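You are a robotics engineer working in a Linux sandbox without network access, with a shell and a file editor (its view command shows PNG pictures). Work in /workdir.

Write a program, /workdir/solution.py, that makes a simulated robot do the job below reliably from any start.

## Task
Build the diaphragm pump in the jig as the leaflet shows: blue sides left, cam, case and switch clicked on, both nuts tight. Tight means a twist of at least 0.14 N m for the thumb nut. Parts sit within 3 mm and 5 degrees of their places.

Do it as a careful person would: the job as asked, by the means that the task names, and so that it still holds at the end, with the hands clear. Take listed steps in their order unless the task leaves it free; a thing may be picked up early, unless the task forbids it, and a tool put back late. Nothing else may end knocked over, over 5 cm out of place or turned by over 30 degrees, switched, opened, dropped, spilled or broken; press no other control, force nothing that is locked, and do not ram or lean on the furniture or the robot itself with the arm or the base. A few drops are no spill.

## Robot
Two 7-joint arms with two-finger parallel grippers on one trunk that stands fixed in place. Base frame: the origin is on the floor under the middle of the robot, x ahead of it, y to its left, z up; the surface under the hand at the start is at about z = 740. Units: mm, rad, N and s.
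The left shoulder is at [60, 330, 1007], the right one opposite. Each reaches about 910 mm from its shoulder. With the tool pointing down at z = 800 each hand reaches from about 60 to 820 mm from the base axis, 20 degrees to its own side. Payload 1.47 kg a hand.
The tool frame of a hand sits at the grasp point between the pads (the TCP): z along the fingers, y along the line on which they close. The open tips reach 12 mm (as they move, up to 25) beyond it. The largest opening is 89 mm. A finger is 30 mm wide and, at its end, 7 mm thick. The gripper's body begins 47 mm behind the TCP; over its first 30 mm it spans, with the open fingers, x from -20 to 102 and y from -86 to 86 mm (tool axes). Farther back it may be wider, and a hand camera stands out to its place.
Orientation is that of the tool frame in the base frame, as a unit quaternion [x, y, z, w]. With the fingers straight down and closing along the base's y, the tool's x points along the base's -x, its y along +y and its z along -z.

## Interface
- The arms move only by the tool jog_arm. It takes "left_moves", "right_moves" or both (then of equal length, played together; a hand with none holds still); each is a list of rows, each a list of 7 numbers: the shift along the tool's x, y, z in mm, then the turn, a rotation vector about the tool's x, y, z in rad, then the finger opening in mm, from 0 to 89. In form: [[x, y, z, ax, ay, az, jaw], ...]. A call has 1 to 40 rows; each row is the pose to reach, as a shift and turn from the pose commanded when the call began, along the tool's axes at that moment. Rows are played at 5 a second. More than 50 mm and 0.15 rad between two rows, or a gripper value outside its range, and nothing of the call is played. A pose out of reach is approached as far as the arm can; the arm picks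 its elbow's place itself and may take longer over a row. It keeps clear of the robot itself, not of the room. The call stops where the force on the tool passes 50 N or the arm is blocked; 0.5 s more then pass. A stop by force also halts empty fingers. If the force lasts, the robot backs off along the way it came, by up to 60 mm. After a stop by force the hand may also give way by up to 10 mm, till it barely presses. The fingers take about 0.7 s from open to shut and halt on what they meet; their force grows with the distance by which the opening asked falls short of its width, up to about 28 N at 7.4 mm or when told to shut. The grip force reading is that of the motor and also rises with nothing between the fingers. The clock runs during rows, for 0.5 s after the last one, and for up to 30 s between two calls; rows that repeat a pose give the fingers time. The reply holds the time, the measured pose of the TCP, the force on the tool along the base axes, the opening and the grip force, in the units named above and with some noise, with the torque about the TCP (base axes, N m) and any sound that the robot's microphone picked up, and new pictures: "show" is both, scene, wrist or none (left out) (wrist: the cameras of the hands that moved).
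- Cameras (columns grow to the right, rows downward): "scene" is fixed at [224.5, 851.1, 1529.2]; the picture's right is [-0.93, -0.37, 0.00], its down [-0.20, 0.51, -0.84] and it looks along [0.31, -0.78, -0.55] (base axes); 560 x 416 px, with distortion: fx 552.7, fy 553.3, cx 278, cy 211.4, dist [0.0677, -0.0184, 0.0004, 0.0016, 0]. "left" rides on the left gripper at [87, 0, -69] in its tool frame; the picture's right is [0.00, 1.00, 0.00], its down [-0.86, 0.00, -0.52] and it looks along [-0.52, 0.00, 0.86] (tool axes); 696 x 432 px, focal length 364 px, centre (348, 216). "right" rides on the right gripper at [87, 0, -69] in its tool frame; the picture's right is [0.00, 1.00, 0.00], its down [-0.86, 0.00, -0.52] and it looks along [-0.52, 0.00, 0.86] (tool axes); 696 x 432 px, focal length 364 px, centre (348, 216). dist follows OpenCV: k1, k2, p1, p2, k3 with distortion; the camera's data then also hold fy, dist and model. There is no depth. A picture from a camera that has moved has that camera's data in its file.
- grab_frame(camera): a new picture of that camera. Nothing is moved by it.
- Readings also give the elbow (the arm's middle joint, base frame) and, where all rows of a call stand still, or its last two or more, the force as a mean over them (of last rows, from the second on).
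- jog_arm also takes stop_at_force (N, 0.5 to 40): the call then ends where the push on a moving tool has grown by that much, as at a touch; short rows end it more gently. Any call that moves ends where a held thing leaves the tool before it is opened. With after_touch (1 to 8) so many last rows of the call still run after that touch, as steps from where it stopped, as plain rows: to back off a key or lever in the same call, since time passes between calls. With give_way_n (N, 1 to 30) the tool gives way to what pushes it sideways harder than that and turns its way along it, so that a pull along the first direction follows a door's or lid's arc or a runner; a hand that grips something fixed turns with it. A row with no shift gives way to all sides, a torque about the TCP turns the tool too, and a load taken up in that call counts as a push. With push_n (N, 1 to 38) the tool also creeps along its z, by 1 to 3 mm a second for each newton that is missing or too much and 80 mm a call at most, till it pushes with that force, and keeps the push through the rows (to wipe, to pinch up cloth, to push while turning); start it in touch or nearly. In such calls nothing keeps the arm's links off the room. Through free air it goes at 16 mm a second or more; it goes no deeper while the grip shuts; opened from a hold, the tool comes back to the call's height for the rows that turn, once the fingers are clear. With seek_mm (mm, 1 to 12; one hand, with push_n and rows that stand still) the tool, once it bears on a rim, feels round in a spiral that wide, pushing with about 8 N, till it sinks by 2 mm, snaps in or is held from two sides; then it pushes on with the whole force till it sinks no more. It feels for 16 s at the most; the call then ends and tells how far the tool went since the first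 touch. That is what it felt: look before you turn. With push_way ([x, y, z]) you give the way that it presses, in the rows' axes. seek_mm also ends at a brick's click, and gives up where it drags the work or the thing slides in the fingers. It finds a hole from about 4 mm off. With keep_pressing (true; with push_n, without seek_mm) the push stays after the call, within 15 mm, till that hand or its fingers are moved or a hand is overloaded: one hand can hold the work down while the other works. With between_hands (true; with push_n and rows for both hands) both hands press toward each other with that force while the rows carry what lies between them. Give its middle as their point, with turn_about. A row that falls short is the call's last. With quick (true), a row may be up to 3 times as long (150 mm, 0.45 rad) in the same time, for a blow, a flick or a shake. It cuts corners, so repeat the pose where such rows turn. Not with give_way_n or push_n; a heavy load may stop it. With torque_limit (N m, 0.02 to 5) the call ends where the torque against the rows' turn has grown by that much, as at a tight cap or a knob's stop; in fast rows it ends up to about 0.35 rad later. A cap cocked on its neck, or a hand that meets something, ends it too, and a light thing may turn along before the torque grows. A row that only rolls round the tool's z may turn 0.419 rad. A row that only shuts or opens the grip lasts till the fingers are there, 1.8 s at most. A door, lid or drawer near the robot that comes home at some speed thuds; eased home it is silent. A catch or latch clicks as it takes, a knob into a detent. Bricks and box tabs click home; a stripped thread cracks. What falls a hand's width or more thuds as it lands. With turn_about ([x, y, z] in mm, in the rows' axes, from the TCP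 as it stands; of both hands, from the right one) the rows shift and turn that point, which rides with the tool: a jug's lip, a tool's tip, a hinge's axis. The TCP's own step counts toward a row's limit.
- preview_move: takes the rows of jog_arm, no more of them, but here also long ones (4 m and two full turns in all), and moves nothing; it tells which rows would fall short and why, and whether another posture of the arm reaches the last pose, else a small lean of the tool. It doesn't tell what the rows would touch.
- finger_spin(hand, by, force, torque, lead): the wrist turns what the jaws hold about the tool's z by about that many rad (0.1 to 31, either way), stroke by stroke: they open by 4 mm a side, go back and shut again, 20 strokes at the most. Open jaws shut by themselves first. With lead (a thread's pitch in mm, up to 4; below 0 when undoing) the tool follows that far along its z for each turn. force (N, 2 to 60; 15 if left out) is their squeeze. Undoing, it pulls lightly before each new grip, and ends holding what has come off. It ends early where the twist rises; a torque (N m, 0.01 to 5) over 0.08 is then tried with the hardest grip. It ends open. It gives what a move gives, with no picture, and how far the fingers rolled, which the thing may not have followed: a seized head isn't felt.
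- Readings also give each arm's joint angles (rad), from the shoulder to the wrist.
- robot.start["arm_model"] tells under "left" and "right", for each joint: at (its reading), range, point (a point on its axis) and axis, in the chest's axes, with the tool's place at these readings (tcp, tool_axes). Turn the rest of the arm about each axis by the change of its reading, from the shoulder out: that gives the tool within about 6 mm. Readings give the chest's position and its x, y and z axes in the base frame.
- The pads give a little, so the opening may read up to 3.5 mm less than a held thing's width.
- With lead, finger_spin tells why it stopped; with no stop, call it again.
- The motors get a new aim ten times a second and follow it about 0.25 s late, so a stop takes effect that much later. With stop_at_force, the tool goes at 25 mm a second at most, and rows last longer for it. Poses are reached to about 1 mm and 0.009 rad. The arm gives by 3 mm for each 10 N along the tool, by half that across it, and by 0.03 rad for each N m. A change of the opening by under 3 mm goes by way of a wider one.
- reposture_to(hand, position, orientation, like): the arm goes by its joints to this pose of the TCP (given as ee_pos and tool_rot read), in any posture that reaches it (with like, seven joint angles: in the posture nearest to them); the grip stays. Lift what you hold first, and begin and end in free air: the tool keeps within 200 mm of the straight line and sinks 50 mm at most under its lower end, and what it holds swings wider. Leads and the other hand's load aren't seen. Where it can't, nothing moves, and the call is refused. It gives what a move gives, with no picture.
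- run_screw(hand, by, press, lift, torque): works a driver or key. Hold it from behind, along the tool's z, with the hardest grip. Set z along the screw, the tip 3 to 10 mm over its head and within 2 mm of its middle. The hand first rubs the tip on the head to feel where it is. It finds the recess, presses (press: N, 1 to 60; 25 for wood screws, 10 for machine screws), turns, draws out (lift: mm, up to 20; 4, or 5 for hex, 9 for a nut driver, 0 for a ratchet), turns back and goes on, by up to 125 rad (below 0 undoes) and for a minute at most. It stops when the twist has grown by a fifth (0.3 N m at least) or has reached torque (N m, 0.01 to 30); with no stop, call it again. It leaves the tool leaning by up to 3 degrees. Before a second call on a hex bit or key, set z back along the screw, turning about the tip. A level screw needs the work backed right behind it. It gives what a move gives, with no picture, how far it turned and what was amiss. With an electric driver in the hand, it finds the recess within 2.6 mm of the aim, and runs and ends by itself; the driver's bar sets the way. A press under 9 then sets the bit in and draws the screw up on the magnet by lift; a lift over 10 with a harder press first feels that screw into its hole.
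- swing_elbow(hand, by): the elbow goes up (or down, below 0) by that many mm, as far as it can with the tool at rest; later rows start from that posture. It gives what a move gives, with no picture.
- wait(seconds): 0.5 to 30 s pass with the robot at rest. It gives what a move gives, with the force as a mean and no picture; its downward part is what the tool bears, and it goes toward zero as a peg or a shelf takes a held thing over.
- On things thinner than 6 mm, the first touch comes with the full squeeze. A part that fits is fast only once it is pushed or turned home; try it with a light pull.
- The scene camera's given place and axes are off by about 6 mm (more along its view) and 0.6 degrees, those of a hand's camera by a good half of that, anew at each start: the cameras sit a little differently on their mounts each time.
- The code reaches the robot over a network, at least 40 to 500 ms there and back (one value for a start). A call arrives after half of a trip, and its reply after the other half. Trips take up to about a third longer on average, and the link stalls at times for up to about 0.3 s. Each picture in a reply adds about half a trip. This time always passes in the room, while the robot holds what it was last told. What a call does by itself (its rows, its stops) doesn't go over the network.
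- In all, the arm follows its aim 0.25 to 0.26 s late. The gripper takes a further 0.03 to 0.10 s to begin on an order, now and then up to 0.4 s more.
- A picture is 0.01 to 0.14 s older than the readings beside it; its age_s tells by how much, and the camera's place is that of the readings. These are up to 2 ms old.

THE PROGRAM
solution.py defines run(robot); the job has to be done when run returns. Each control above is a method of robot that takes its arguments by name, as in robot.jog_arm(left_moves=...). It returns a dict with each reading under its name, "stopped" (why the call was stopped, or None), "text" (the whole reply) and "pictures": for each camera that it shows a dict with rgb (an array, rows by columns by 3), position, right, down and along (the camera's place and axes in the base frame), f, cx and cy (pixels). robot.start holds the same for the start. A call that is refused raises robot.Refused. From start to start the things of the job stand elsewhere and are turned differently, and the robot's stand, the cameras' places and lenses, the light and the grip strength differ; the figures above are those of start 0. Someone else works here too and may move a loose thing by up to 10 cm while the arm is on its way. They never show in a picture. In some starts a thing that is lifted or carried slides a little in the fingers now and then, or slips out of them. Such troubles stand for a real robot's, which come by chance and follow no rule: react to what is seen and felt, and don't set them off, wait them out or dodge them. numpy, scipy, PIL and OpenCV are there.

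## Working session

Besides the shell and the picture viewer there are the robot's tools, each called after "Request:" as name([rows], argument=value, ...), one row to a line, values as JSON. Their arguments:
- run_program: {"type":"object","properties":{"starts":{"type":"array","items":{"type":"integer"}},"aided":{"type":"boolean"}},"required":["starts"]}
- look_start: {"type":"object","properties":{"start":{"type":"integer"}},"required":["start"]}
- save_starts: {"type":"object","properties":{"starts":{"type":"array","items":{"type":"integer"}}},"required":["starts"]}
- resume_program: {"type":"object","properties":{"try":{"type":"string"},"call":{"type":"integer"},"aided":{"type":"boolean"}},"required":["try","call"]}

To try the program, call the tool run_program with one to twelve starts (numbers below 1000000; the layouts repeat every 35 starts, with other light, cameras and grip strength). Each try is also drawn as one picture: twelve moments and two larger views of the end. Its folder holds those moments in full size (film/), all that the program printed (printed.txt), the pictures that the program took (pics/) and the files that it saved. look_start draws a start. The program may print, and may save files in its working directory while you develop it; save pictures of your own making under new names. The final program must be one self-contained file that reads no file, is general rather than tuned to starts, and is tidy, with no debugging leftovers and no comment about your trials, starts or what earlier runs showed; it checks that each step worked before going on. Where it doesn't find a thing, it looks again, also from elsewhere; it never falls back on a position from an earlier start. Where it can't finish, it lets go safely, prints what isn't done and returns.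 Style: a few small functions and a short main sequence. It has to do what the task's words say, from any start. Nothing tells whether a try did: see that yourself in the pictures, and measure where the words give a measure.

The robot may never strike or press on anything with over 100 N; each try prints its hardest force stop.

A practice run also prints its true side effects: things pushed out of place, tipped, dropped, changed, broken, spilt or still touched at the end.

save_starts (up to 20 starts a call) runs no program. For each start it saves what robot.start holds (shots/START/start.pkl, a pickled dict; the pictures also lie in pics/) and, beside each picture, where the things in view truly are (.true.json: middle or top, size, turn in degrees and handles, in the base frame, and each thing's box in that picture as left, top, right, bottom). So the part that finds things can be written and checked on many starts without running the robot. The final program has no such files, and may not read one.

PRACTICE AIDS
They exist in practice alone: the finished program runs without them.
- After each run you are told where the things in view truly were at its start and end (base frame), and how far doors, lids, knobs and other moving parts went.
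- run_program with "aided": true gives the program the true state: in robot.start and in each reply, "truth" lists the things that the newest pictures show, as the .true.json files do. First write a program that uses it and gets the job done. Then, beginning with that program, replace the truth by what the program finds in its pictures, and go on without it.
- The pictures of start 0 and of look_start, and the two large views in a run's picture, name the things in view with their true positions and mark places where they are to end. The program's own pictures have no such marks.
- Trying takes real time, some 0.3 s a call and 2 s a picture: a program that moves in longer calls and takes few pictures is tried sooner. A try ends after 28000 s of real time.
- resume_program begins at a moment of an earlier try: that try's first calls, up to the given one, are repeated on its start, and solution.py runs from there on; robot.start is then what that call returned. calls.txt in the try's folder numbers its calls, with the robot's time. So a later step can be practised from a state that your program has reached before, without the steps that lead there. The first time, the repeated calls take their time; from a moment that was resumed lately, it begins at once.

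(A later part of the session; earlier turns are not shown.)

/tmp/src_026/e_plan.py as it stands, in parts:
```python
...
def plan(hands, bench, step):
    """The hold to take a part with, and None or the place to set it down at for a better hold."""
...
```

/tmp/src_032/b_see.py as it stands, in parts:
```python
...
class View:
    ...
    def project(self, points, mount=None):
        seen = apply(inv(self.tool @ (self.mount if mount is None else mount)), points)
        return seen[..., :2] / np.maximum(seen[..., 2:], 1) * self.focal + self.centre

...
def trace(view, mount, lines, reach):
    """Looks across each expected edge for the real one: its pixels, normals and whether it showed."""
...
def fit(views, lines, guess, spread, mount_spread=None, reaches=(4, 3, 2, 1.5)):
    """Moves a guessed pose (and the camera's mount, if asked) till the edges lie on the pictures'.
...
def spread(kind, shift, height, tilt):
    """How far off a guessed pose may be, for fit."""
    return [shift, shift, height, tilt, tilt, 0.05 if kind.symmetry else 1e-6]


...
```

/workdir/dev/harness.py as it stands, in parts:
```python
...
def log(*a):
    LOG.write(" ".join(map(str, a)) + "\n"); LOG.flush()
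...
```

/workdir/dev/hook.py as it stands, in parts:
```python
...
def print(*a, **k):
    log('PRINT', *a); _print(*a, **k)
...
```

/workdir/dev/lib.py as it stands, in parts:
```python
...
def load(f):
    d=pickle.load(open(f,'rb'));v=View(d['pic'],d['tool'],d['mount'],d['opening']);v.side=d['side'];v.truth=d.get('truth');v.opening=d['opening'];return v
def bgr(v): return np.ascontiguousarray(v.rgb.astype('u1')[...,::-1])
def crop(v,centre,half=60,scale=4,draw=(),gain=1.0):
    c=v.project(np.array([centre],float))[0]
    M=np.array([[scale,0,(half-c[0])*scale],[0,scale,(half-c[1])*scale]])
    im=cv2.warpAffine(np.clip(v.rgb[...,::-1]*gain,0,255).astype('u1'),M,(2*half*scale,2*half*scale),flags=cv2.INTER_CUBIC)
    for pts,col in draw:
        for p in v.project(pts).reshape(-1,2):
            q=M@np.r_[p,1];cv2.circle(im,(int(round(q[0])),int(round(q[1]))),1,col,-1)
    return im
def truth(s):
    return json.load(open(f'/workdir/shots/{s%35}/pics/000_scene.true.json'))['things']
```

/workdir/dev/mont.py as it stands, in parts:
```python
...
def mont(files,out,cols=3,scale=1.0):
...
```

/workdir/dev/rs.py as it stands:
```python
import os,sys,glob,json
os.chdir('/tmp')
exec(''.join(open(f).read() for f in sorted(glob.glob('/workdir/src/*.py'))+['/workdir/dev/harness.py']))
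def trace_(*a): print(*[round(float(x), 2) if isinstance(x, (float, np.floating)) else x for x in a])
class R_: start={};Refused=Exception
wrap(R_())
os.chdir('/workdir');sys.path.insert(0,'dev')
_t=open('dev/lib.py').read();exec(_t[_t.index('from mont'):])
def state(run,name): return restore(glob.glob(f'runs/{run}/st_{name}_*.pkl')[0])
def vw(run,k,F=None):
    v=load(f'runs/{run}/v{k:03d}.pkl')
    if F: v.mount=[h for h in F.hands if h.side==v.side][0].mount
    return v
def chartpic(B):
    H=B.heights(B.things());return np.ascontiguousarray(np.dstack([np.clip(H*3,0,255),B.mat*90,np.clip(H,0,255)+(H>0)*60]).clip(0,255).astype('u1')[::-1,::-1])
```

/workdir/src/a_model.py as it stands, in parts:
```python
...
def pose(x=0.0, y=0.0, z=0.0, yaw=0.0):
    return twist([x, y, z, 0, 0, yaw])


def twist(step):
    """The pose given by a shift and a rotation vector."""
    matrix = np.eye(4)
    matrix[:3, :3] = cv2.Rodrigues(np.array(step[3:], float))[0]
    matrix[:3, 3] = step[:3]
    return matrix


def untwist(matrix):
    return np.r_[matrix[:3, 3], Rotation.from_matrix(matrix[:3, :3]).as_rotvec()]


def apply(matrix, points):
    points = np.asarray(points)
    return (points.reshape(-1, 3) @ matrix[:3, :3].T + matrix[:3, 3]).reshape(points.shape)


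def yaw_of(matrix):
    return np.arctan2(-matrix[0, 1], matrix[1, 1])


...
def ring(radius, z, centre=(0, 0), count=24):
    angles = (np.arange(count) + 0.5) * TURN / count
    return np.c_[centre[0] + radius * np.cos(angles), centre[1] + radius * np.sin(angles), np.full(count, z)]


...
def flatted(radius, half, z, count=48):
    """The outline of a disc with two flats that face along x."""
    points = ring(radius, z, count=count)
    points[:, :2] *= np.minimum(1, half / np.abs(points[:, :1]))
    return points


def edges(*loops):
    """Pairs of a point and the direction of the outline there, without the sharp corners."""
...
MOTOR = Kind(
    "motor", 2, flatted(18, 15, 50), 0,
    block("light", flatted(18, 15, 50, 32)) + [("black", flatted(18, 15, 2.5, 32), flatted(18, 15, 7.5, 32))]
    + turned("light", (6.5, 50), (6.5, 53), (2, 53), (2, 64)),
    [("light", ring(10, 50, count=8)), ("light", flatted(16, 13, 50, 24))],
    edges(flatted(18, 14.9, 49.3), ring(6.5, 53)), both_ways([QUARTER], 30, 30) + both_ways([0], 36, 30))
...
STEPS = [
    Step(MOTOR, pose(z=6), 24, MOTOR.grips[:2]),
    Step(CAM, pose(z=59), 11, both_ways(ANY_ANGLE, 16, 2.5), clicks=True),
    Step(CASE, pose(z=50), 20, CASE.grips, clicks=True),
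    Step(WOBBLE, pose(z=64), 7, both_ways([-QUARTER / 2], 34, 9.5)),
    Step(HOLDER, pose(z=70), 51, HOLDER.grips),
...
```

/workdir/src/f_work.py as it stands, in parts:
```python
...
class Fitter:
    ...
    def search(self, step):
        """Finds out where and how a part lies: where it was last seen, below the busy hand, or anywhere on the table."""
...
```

```bash
cd /workdir; export OMP_NUM_THREADS=1 OPENBLAS_NUM_THREADS=1; cat > /tmp/a.py <<'E'
exec(open('/workdir/dev/rs.py').read())
ims=[]
for k in (27,28,29,44,45,46):
    v=vw('032_start25',k); ims.append(bgr(v))
mont(ims,'/tmp/m25.png',2,1.0)
ims=[]
for k in (27,28,30,31,32,33):
    v=vw('032_start23',k); ims.append(bgr(v))
mont(ims,'/tmp/m23.png',2,1.0)
v=vw('032_start25',28); print([t for t in (v.truth['things'] if isinstance(v.truth,dict) else v.truth) if 'motor' in t['name']])
v=vw('032_start25',27); print([t for t in (v.truth['things'] if isinstance(v.truth,dict) else v.truth) if 'motor' in t['name']])
v=vw('032_start25',29); print([t for t in (v.truth['things'] if isinstance(v.truth,dict) else v.truth) ][:3])
v=vw('032_start25',45); print([t for t in (v.truth['things'] if isinstance(v.truth,dict) else v.truth) if 'motor' in t['name']])
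F=state('032_start25','step0'); print(untwist(F.bench.jig))
E
python /tmp/a.py
```

```text
[{'name': 'large motor', 'centre': [723.0, 178.0, 772.0], 'size': [35.0, 30.0, 64.0], 'yaw': -173.0, 'tilt': 0, 'foot_top_z': [740.0, 804.0]}]
[{'name': 'large motor', 'centre': [722.0, 179.0, 772.0], 'size': [35.0, 30.0, 64.0], 'yaw': -172.0, 'tilt': 0, 'foot_top_z': [740.0, 804.0]}]
[{'name': 'large motor', 'centre': [610.0, 28.0, 807.0], 'size': [35.0, 30.0, 64.0], 'yaw': -89.0, 'tilt': 0, 'foot_top_z': [775.0, 839.0]}, {'name': 'wobble plate', 'centre': [723.0, 48.0, 748.0], 'size': [34.0, 34.0, 17.0], 'yaw': -171.0, 'tilt': 0, 'foot_top_z': [740.0, 757.0]}, {'name': 'diaphragm holder', 'centre': [452.0, 159.0, 747.0], 'size': [52.0, 52.0, 14.0], 'yaw': -87.0, 'tilt': 0, 'foot_top_z': [740.0, 754.0]}]
[{'name': 'large motor', 'centre': [610.0, 26.0, 778.0], 'size': [35.0, 30.0, 64.0], 'yaw': -90.0, 'tilt': 0, 'foot_top_z': [746.0, 810.0]}]
[610.22  25.08 740.     0.     0.    -0.  ]
```

View /tmp/m25.png

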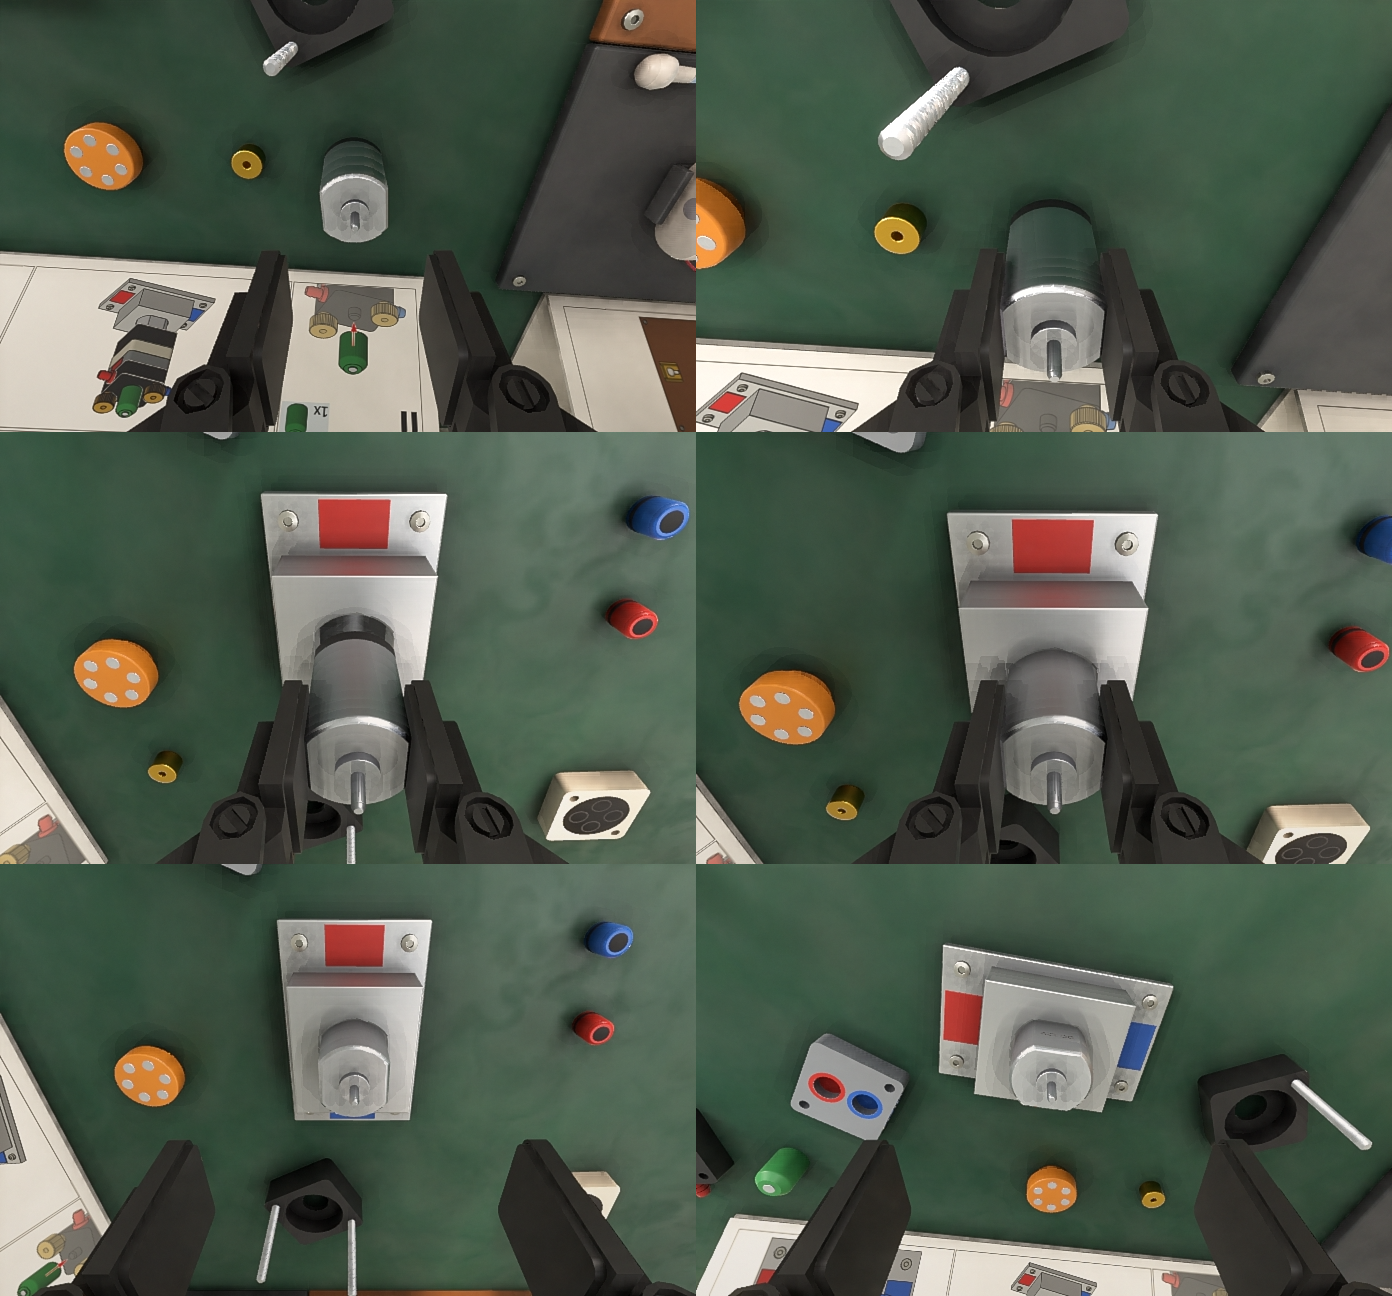

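View /tmp/m23.png

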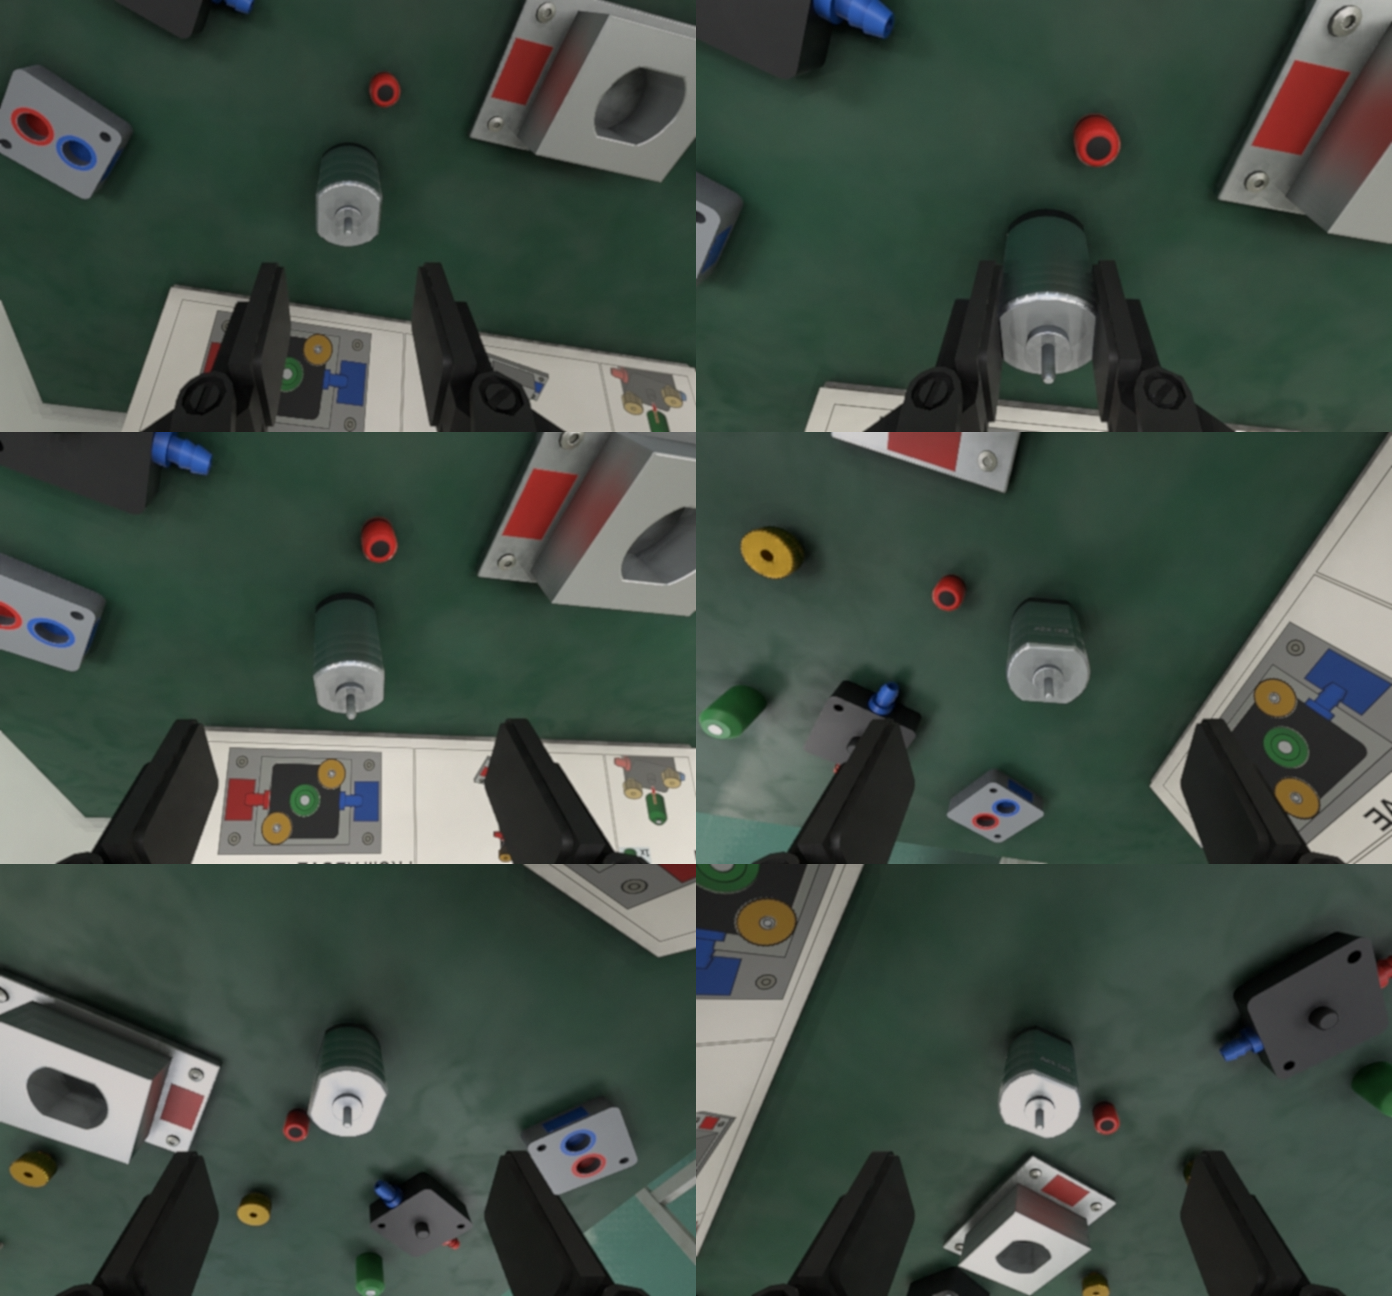

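```bash
cd /workdir; export OMP_NUM_THREADS=1 OPENBLAS_NUM_THREADS=1; cat > /tmp/a.py <<'E'
exec(open('/workdir/dev/rs.py').read())
ims=[]
def th(v): return [t for t in (v.truth['things'] if isinstance(v.truth,dict) else v.truth) if 'motor' in t['name']][0]
for run,ks,pl in (('032_start25',(27,28),pose(722.5,178.5,740,np.radians(-172.5+90))),('032_start23',(28,30,31,32),pose(731.7,-91.3,740,1.78))):
  for k in ks:
    v=vw(run,k); print(th(v))
    p,_,met=fit([v],MOTOR.edges,pl,spread(MOTOR,1,0.2,0.005),reaches=(5,3,2,1.5)); print(untwist(p),met)
    ims.append(crop(v,apply(pl,(0,0,45)),half=60,scale=5,draw=[(apply(p,MOTOR.edges[:,0]),(0,0,255))],gain=1.2))
mont(ims,'/tmp/m.png',3,1.0)
E
python /tmp/a.py
```

```text
{'name': 'large motor', 'centre': [722.0, 179.0, 772.0], 'size': [35.0, 30.0, 64.0], 'yaw': -172.0, 'tilt': 0, 'foot_top_z': [740.0, 804.0]}
[720.16 178.18 739.76   0.    -0.    -1.42] 0.5441176470588235
{'name': 'large motor', 'centre': [723.0, 178.0, 772.0], 'size': [35.0, 30.0, 64.0], 'yaw': -173.0, 'tilt': 0, 'foot_top_z': [740.0, 804.0]}
[721.7  177.92 740.08   0.    -0.    -1.44] 0.2826086956521739
{'name': 'large motor', 'centre': [732.0, -91.0, 772.0], 'size': [35.0, 30.0, 64.0], 'yaw': -169.0, 'tilt': 0, 'foot_top_z': [740.0, 804.0]}
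[730.61 -91.6  739.93  -0.    -0.     1.78] 0.43478260869565216
{'name': 'large motor', 'centre': [733.0, -91.0, 772.0], 'size': [35.0, 30.0, 64.0], 'yaw': -169.0, 'tilt': 0, 'foot_top_z': [740.0, 804.0]}
[731.64 -91.24 740.11  -0.    -0.     1.77] 0.5588235294117647
{'name': 'large motor', 'centre': [733.0, -91.0, 772.0], 'size': [35.0, 30.0, 64.0], 'yaw': -169.0, 'tilt': 0, 'foot_top_z': [740.0, 804.0]}
[731.95 -90.22 739.96   0.     0.     1.77] 0.4264705882352941
{'name': 'large motor', 'centre': [733.0, -91.0, 772.0], 'size': [35.0, 30.0, 64.0], 'yaw': -169.0, 'tilt': 0, 'foot_top_z': [740.0, 804.0]}
[731.44 -91.04 740.    -0.     0.     1.78] 0.07352941176470588
```

View /tmp/m.png

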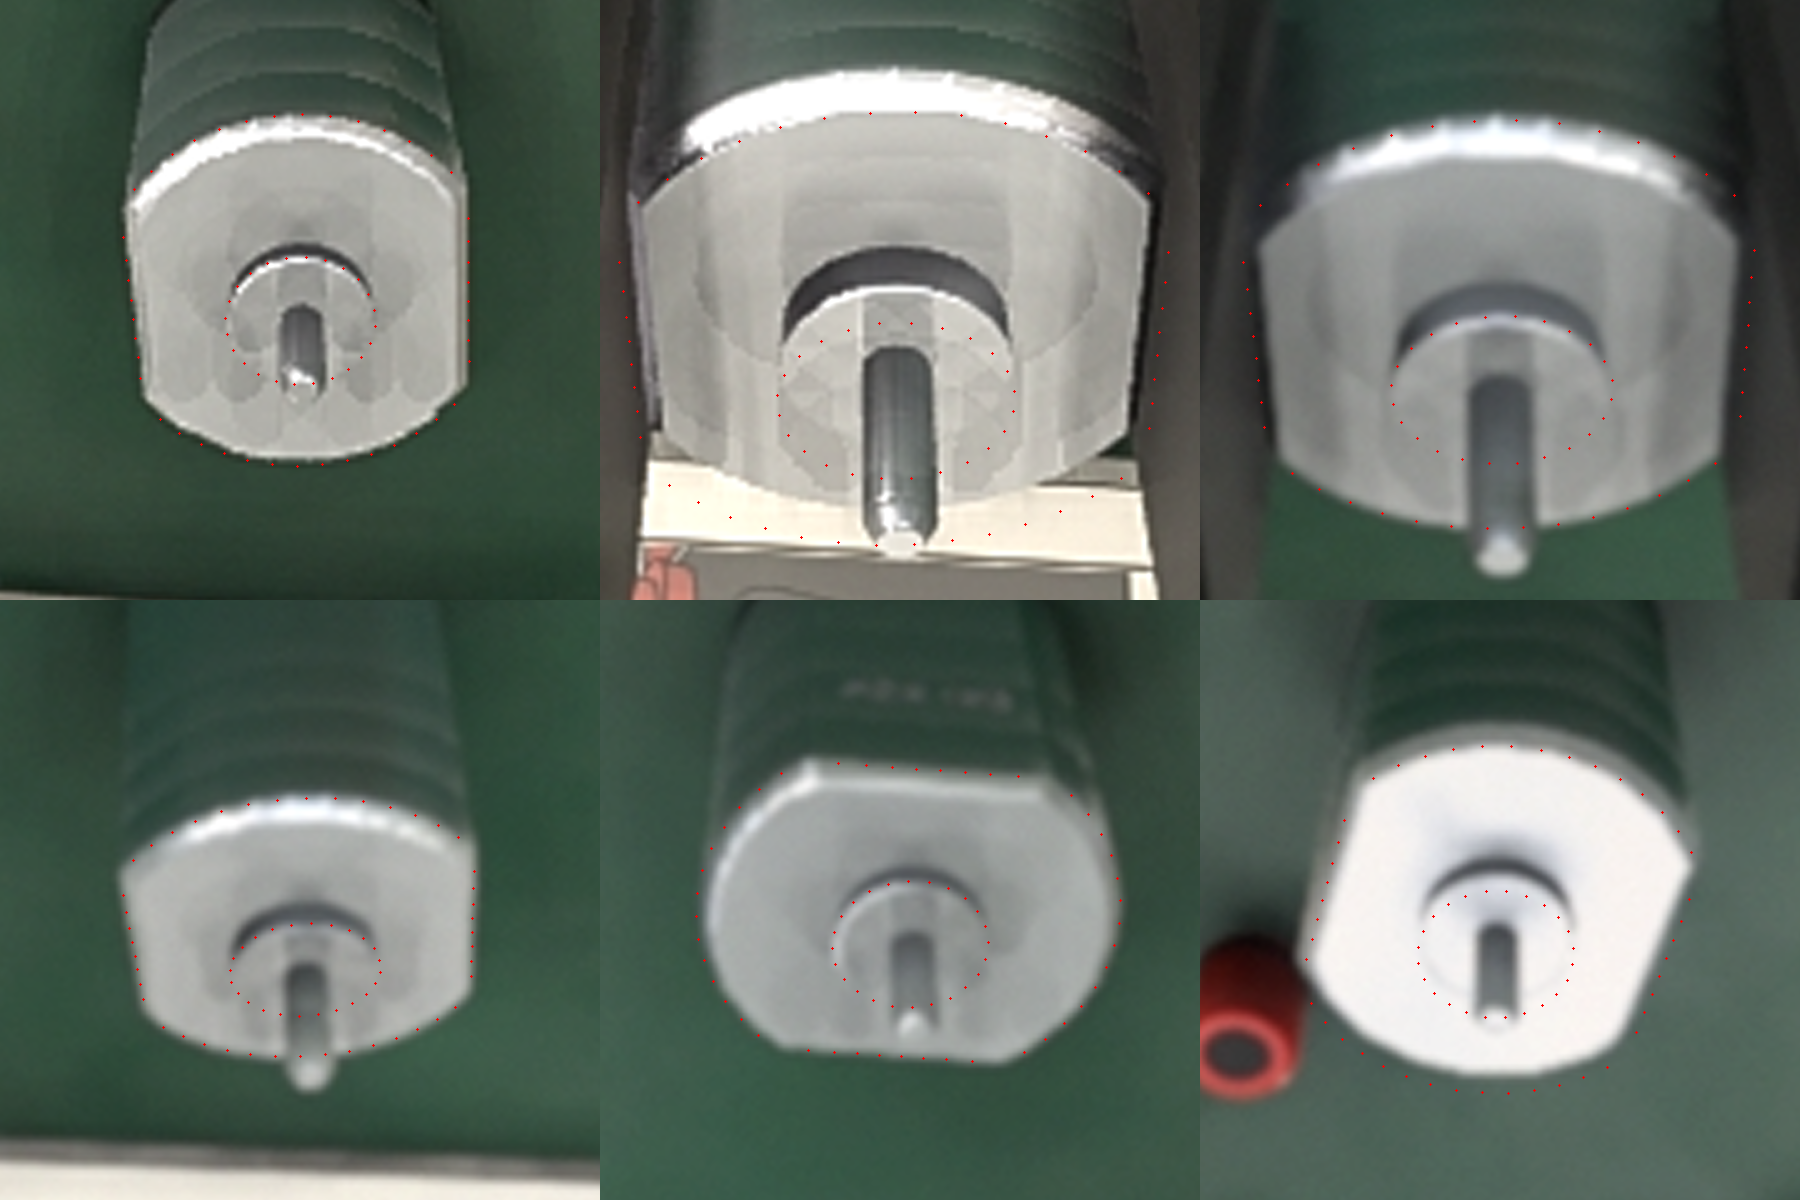

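```bash
cd /workdir; grep -c "does not sit" runs/*/log.txt | grep -v ":0"; ls runs | sed 's/_.*//' | uniq -c | tail -16 | tr '\n' ' '; cat > /tmp/c.py <<'E'
import re,glob,collections,numpy as np
np.set_printoptions(precision=2,suppress=True,linewidth=170)
D=collections.defaultdict(list)
for f in sorted(glob.glob('/workdir/runs/0[23]*/log.txt')):
    cur=None
    for l in open(f):
        m=re.search(r'saved step(\d+)',l)
        if m: cur=int(m.group(1))
        m=re.search(r'\] inspect \[(.*)\] ([\d.]+)',l)
        if m: D[cur].append([*map(float,m.group(1).split()),float(m.group(2))])
for k in sorted(D,key=lambda k:-1 if k is None else k):
    a=np.array(D[k]); 
    ok=(a[:,6]>=.25)&(np.hypot(a[:,0],a[:,1])<=2.8)&(a[:,2]>-3.5)&(a[:,2]<2.2)&(np.linalg.norm(a[:,3:6],axis=1)<8)
    print(k,len(a),'bad',(~ok).sum(),'met',np.percentile(a[:,6],[0,10,50]),'xy',np.percentile(np.hypot(a[:,0],a[:,1]),[50,90,100]),'z',np.percentile(a[:,2],[0,10,50,90,100]),'rot',np.percentile(np.linalg.norm(a[:,3:6],axis=1),[50,90,100]))
E
python /tmp/c.py
```

```text
runs/024_start20/log.txt:1
runs/032_start25/log.txt:1
      1 017       1 018       1 019       1 020       1 021       1 022       1 023       8 024      12 025       8 026       2 027       1 028       4 029       1 030      12 031      12 032 0 41 bad 2 met [0.32 0.43 0.54] xy [0.49 1.36 1.6 ] z [-4.41 -1.88 -0.84 -0.4   0.1 ] rot [1.47 2.19 8.35]
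1 37 bad 0 met [0.34 0.44 0.56] xy [0.43 0.76 1.04] z [-0.93 -0.5   0.22  0.86  1.12] rot [1.33 2.48 2.66]
2 37 bad 0 met [0.44 0.6  0.74] xy [0.45 0.75 1.18] z [-1.52 -1.16 -0.46 -0.06  0.38] rot [0.71 1.37 2.3 ]
3 36 bad 0 met [0.55 0.63 0.72] xy [0.71 1.2  1.34] z [-0.67 -0.3   0.42  1.09  1.36] rot [1.19 2.28 5.06]
4 36 bad 0 met [0.37 0.57 0.71] xy [0.77 1.21 1.58] z [-0.97 -0.58  0.05  0.49  0.77] rot [1.12 1.73 1.84]
5 36 bad 0 met [0.5  0.56 0.7 ] xy [0.73 1.19 1.38] z [-1.28 -0.76 -0.2   0.6   0.89] rot [1.02 1.69 2.25]
6 36 bad 0 met [0.58 0.75 0.85] xy [0.97 1.63 1.84] z [-1.25 -0.81 -0.13  0.5   0.99] rot [1.05 1.8  2.24]
7 35 bad 0 met [0.54 0.69 0.81] xy [0.95 1.64 1.79] z [-1.62 -0.83 -0.11  0.48  0.89] rot [0.81 1.56 2.31]
8 34 bad 0 met [0.46 0.53 0.62] xy [0.75 1.23 1.36] z [-1.2  -0.88 -0.24  0.27  0.81] rot [1.04 1.83 2.46]
9 23 bad 0 met [0.44 0.56 0.67] xy [1.   1.51 1.67] z [-1.22 -0.99 -0.56 -0.05  0.35] rot [2.08 3.27 3.93]
10 19 bad 0 met [0.51 0.55 0.67] xy [1.09 1.48 1.92] z [-1.47 -1.27 -0.4  -0.    0.47] rot [3.97 5.61 5.78]
11 20 bad 0 met [0.48 0.62 0.78] xy [0.63 0.9  0.91] z [-1.66 -0.99 -0.33  0.57  0.92] rot [3.92 5.51 6.36]
```

```bash
cd /workdir; export OMP_NUM_THREADS=1 OPENBLAS_NUM_THREADS=1; cat > dev/motorset.py <<'E'
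exec(open('/workdir/dev/rs.py').read())
import re
S=[]
for d in sorted(glob.glob('runs/0[23]*')):
    if not os.path.exists(d+'/log.txt'): continue
    on=False;last=[];plan=None
    for l in open(d+'/log.txt'):
        if 'saved step0' in l: on=True
        if 'saved step1 ' in l: break
        if not on: continue
        m=re.search(r'view (\d+)',l)
        if m and l.startswith('   view'): last.append(int(m.group(1)))
        m=re.search(r'plan motor (\w+) \[(.*?)\]',l)
        if m: x,y,a=map(float,m.group(2).split()); plan=pose(x,y,740,a)
        m=re.search(r'\] (hover|taken|inspect|study upright) \[(.*?)\]',l)
        if m and plan is not None:
            v=np.array(list(map(float,m.group(2).split())))
            what=m.group(1)
            try:
                if what=='hover':
                    g=plan; p=plan@twist(v); plan=pose(*p[:2,3],740,yaw_of(p)); S.append((d,what,last[-1:],g,plan))
                elif what=='taken': S.append((d,what,last[-1:],plan,plan@twist(v)))
                elif what=='inspect':
                    F=state(d[5:],'step0'); seat=F.bench.jig@STEPS[0].seat
                    S.append((d,what,last[-2:],seat,seat@twist(v*(1,1,1,.01,.01,.01))))
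                else: S.append((d,'study',last[-4:],twist(v),twist(v)))
            except Exception as e: print(d,e)
out=[]
for d,what,ks,g,p in S:
    try: ds=[pickle.load(open(f'{d}/v{k:03d}.pkl','rb')) for k in ks]
    except Exception as e: continue
    out.append(dict(run=d[5:],what=what,ks=ks,guess=g,old=p))
pickle.dump(out,open('/tmp/motorset.pkl','wb'))
import collections; print(collections.Counter(o['what'] for o in out)); print(sorted({o['run'] for o in out}))
E
python dev/motorset.py
```

```text
Traceback (most recent call last):
  File "/workdir/dev/motorset.py", line 14, in <module>
    if m: x,y,a=map(float,m.group(2).split()); plan=pose(x,y,740,a)
          ^^^^^
ValueError: too many values to unpack (expected 3)
```

```bash
cd /workdir; export OMP_NUM_THREADS=1 OPENBLAS_NUM_THREADS=1; sed -i 's/if m: x,y,a=map(float,m.group(2).split()); plan=pose(x,y,740,a)/if m: q=list(map(float,m.group(2).split())); plan=pose(q[0],q[1],740,q[-1])/' dev/motorset.py; python dev/motorset.py
```

```text
Counter({'hover': 62, 'taken': 54, 'inspect': 41, 'study': 6})
['023_start17', '024_start0', '024_start13', '024_start17', '024_start20', '024_start27', '024_start3', '025_start1', '025_start2', '025_start20', '025_start26', '025_start27', '025_start34', '025_start4', '025_start5', '025_start7', '025_start8', '025_start9', '030_start12', '031_start0', '031_start10', '031_start11', '031_start12', '031_start13', '031_start14', '031_start15', '031_start16', '031_start17', '031_start18', '031_start19', '031_start3', '032_start16', '032_start21', '032_start22', '032_start23', '032_start24', '032_start25', '032_start28', '032_start29', '032_start30', '032_start31', '032_start32', '032_start33']
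```

```bash
cd /workdir; export OMP_NUM_THREADS=1 OPENBLAS_NUM_THREADS=1; cat > /tmp/a.py <<'E'
exec(open('/workdir/dev/rs.py').read())
S=pickle.load(open('/tmp/motorset.pkl','rb'))
T=[s for s in S if s['what']=='taken'][::3]
E=edges(flatted(16.8,13.8,50),flatted(18,15,48.8),ring(6.5,53),ring(6.5,50),ring(1.5,64,count=12))
ims=[]
for s in T[:12]:
    v=vw(s['run'],s['ks'][0])
    p,_,met=fit([v],E,s['old'],spread(MOTOR,1,0.2,0.005),reaches=(3,2,1.5)); print(s['run'],untwist(inv(s['old'])@p),met)
    ims.append(crop(v,apply(p,(0,0,50)),half=60,scale=4,draw=[(apply(p,E[:,0]),(0,0,255))],gain=1.0))
mont(ims,'/tmp/m.png',4,1.0)
E
python /tmp/a.py
```

```text
023_start17 [ 0.   -0.57  0.05  0.    0.   -0.  ] 0.49523809523809526
024_start17 [ 0.14 -0.33 -0.03  0.    0.   -0.  ] 0.5142857142857142
024_start3 [-0.07  0.32  0.07  0.    0.   -0.  ] 0.5094339622641509
025_start20 [-0.05  0.52 -0.02  0.    0.   -0.  ] 0.4666666666666667
025_start27 [-0.02  0.47  0.06  0.01  0.   -0.  ] 0.5377358490566038
025_start4 [ 0.06 -0.3   0.05 -0.   -0.    0.  ] 0.2980769230769231
025_start7 [ 0.02 -0.21  0.01  0.    0.   -0.  ] 0.6454545454545455
025_start8 [ 0.11 -0.02 -0.04  0.   -0.   -0.01] 0.36036036036036034
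030_start12 [-0.06 -0.39 -0.03 -0.   -0.   -0.  ] 0.5754716981132075
031_start11 [ 0.12  0.74  0.11 -0.   -0.   -0.  ] 0.5566037735849056
031_start13 [-0.    0.44  0.02  0.   -0.   -0.  ] 0.46226415094339623
031_start16 [-0.21  0.19 -0.13  0.   -0.    0.  ] 0.4954954954954955
```

View /tmp/m.png

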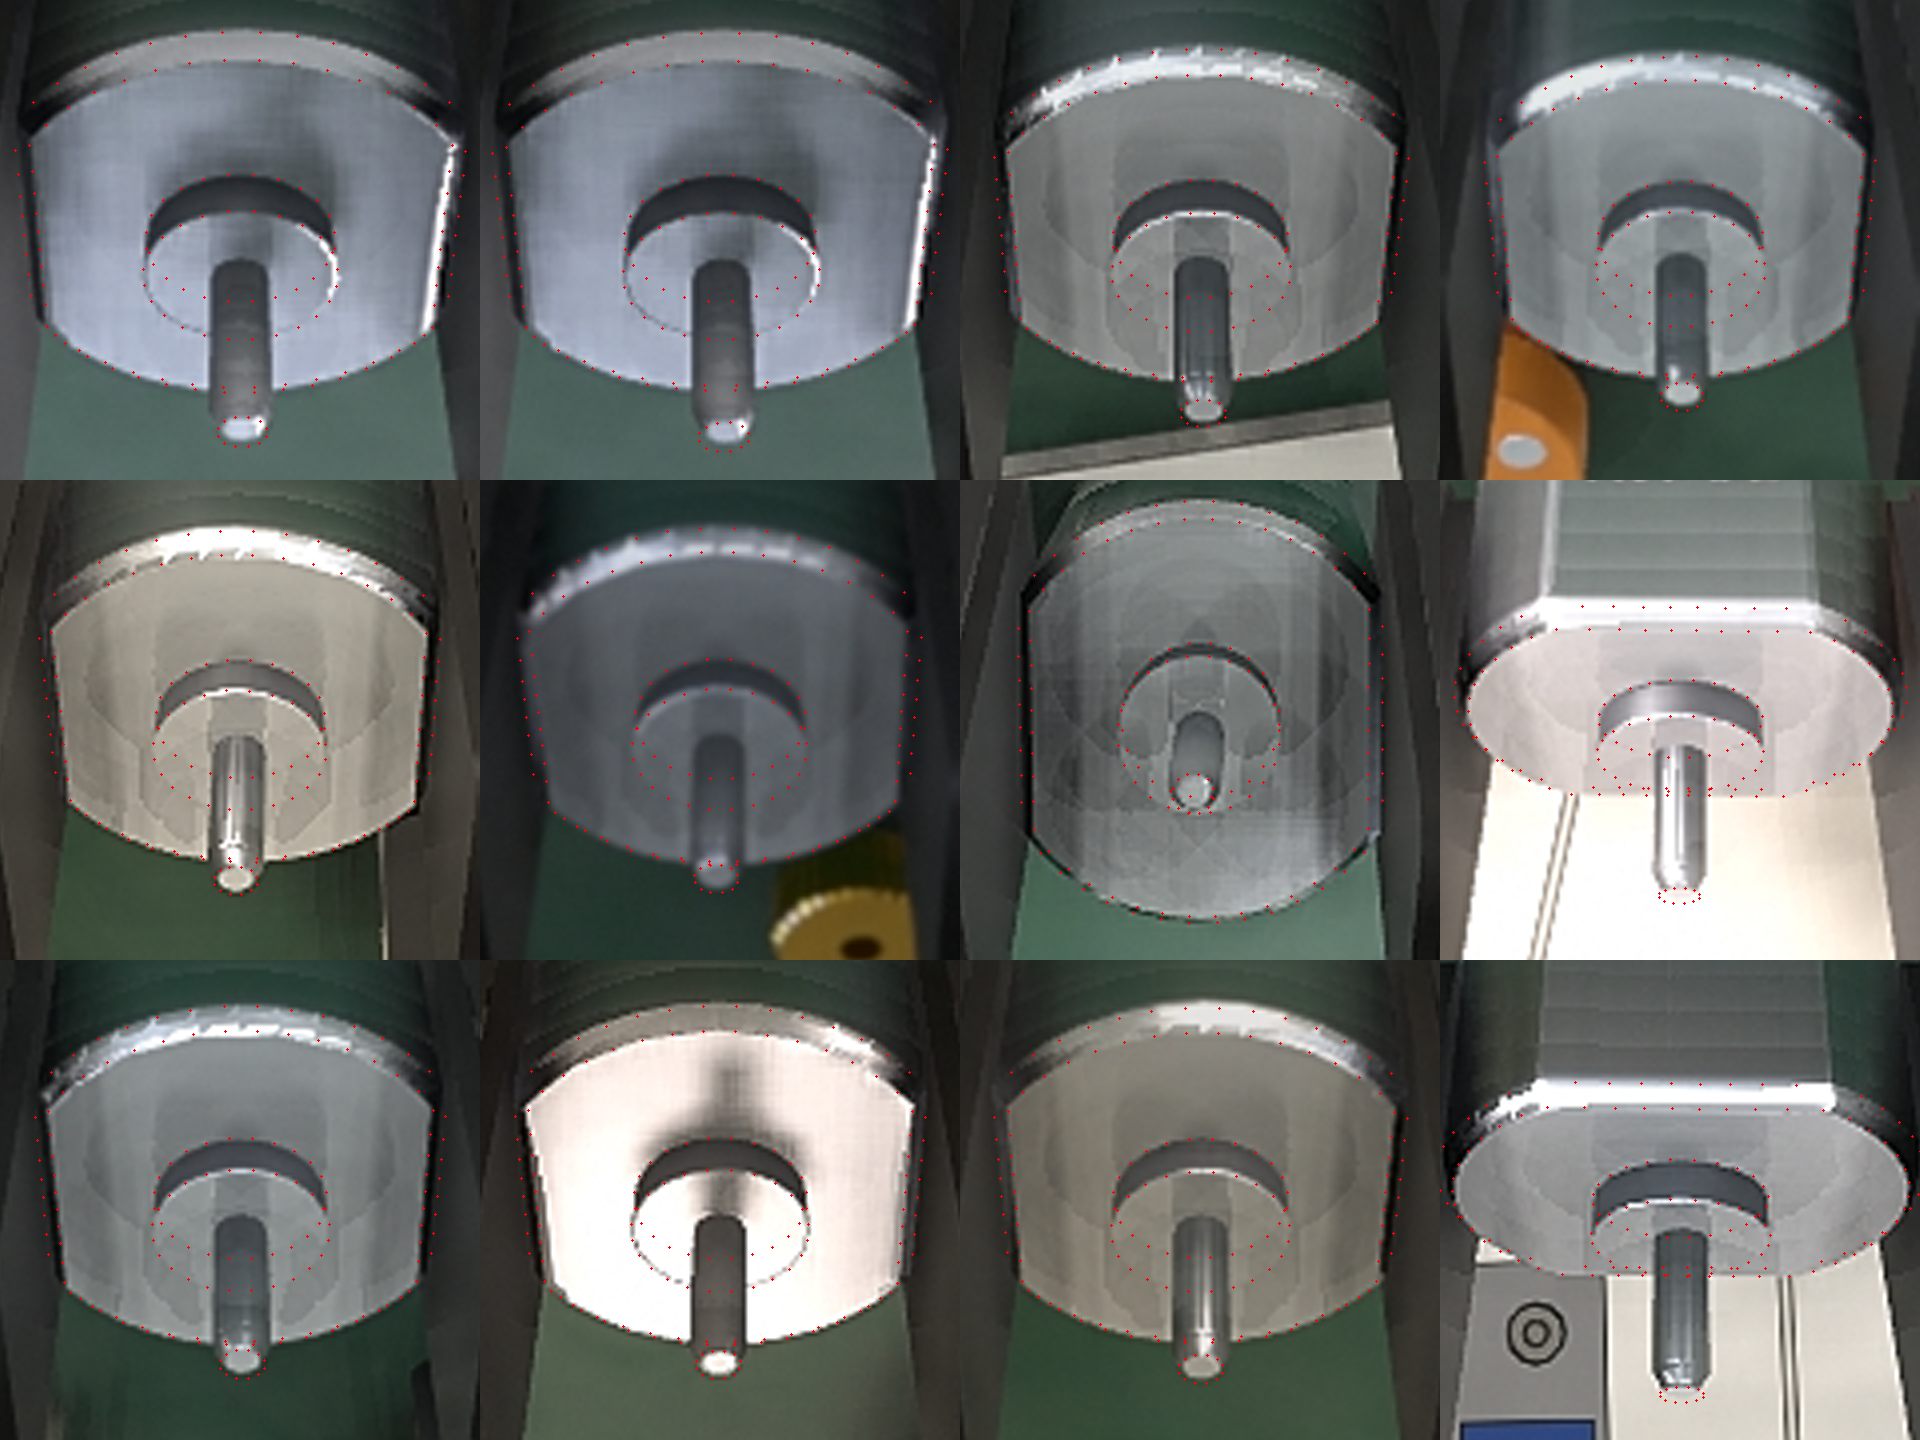

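```bash
cd /workdir; export OMP_NUM_THREADS=1 OPENBLAS_NUM_THREADS=1; cat > /tmp/a.py <<'E'
exec(open('/workdir/dev/rs.py').read())
S=pickle.load(open('/tmp/motorset.pkl','rb'))
T=[s for s in S if s['what']=='taken'][::3]+[s for s in S if s['what']=='hover'][::5]+[s for s in S if s['what']=='inspect'][::5]
for s in T:
    s['v']=[vw(s['run'],k) for k in s['ks']]
    for v in s['v']: v.colours=None
def model(q):
    r1,h1,r2,h2,z2,rb,zb,rb2,rs,zs=q
    return edges(flatted(r1,h1,50),flatted(r2,h2,z2),ring(rb,zb),ring(rb2,50),ring(rs,zs,count=12))
q=np.array([16.8,13.9,18,15,48.8,6.5,53,6.5,1.5,63.6])
def sp(s): return spread(MOTOR,1.5,1.5,0.02) if s['what']=='inspect' else spread(MOTOR,1,0.2,0.005)
for it in range(3):
    E=model(q)
    for s in T: s['old'],_,s['met']=fit(s['v'],E,s['old'],sp(s),reaches=(3,2,1.5))
    print(q,np.mean([s['met'] for s in T]))
    tr=[[trace(v,v.mount,np.stack([apply(s['old'],E[:,0]),E[:,1]@s['old'][:3,:3].T],1),1.5) for v in s['v']] for s in T]
    def res(x):
        e=model(x[:10])
        if len(e)!=len(E): e=E
        out=[]
        for i,(s,t) in enumerate(zip(T,tr)):
            p=s['old']@pose(x[10+2*i],x[11+2*i])
            for v,(px,ac,sh,_) in zip(s['v'],t): out.append(((v.project(apply(p,e[:,0]))-px)*ac).sum(1)[sh])
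        return np.r_[np.concatenate(out),(x[:10]-q)*3]
    q=least_squares(res,np.r_[q,np.zeros(2*len(T))],loss='cauchy',f_scale=0.5,max_nfev=15).x[:10]
print(q)
E
time python /tmp/a.py
```

```text
[16.8 13.9 18.  15.  48.8  6.5 53.   6.5  1.5 63.6] 0.5135056420893173
[16.78 13.9  18.04 15.   48.72  6.5  52.93  6.44  1.4  63.57] 0.5333305608895454
[16.77 13.9  18.05 15.01 48.67  6.5  52.91  6.41  1.33 63.57] 0.5467905248952281
[16.77 13.9  18.05 15.02 48.63  6.49 52.89  6.41  1.29 63.6 ]
real	0m25.165s
user	0m24.524s
sys	0m0.620s
```

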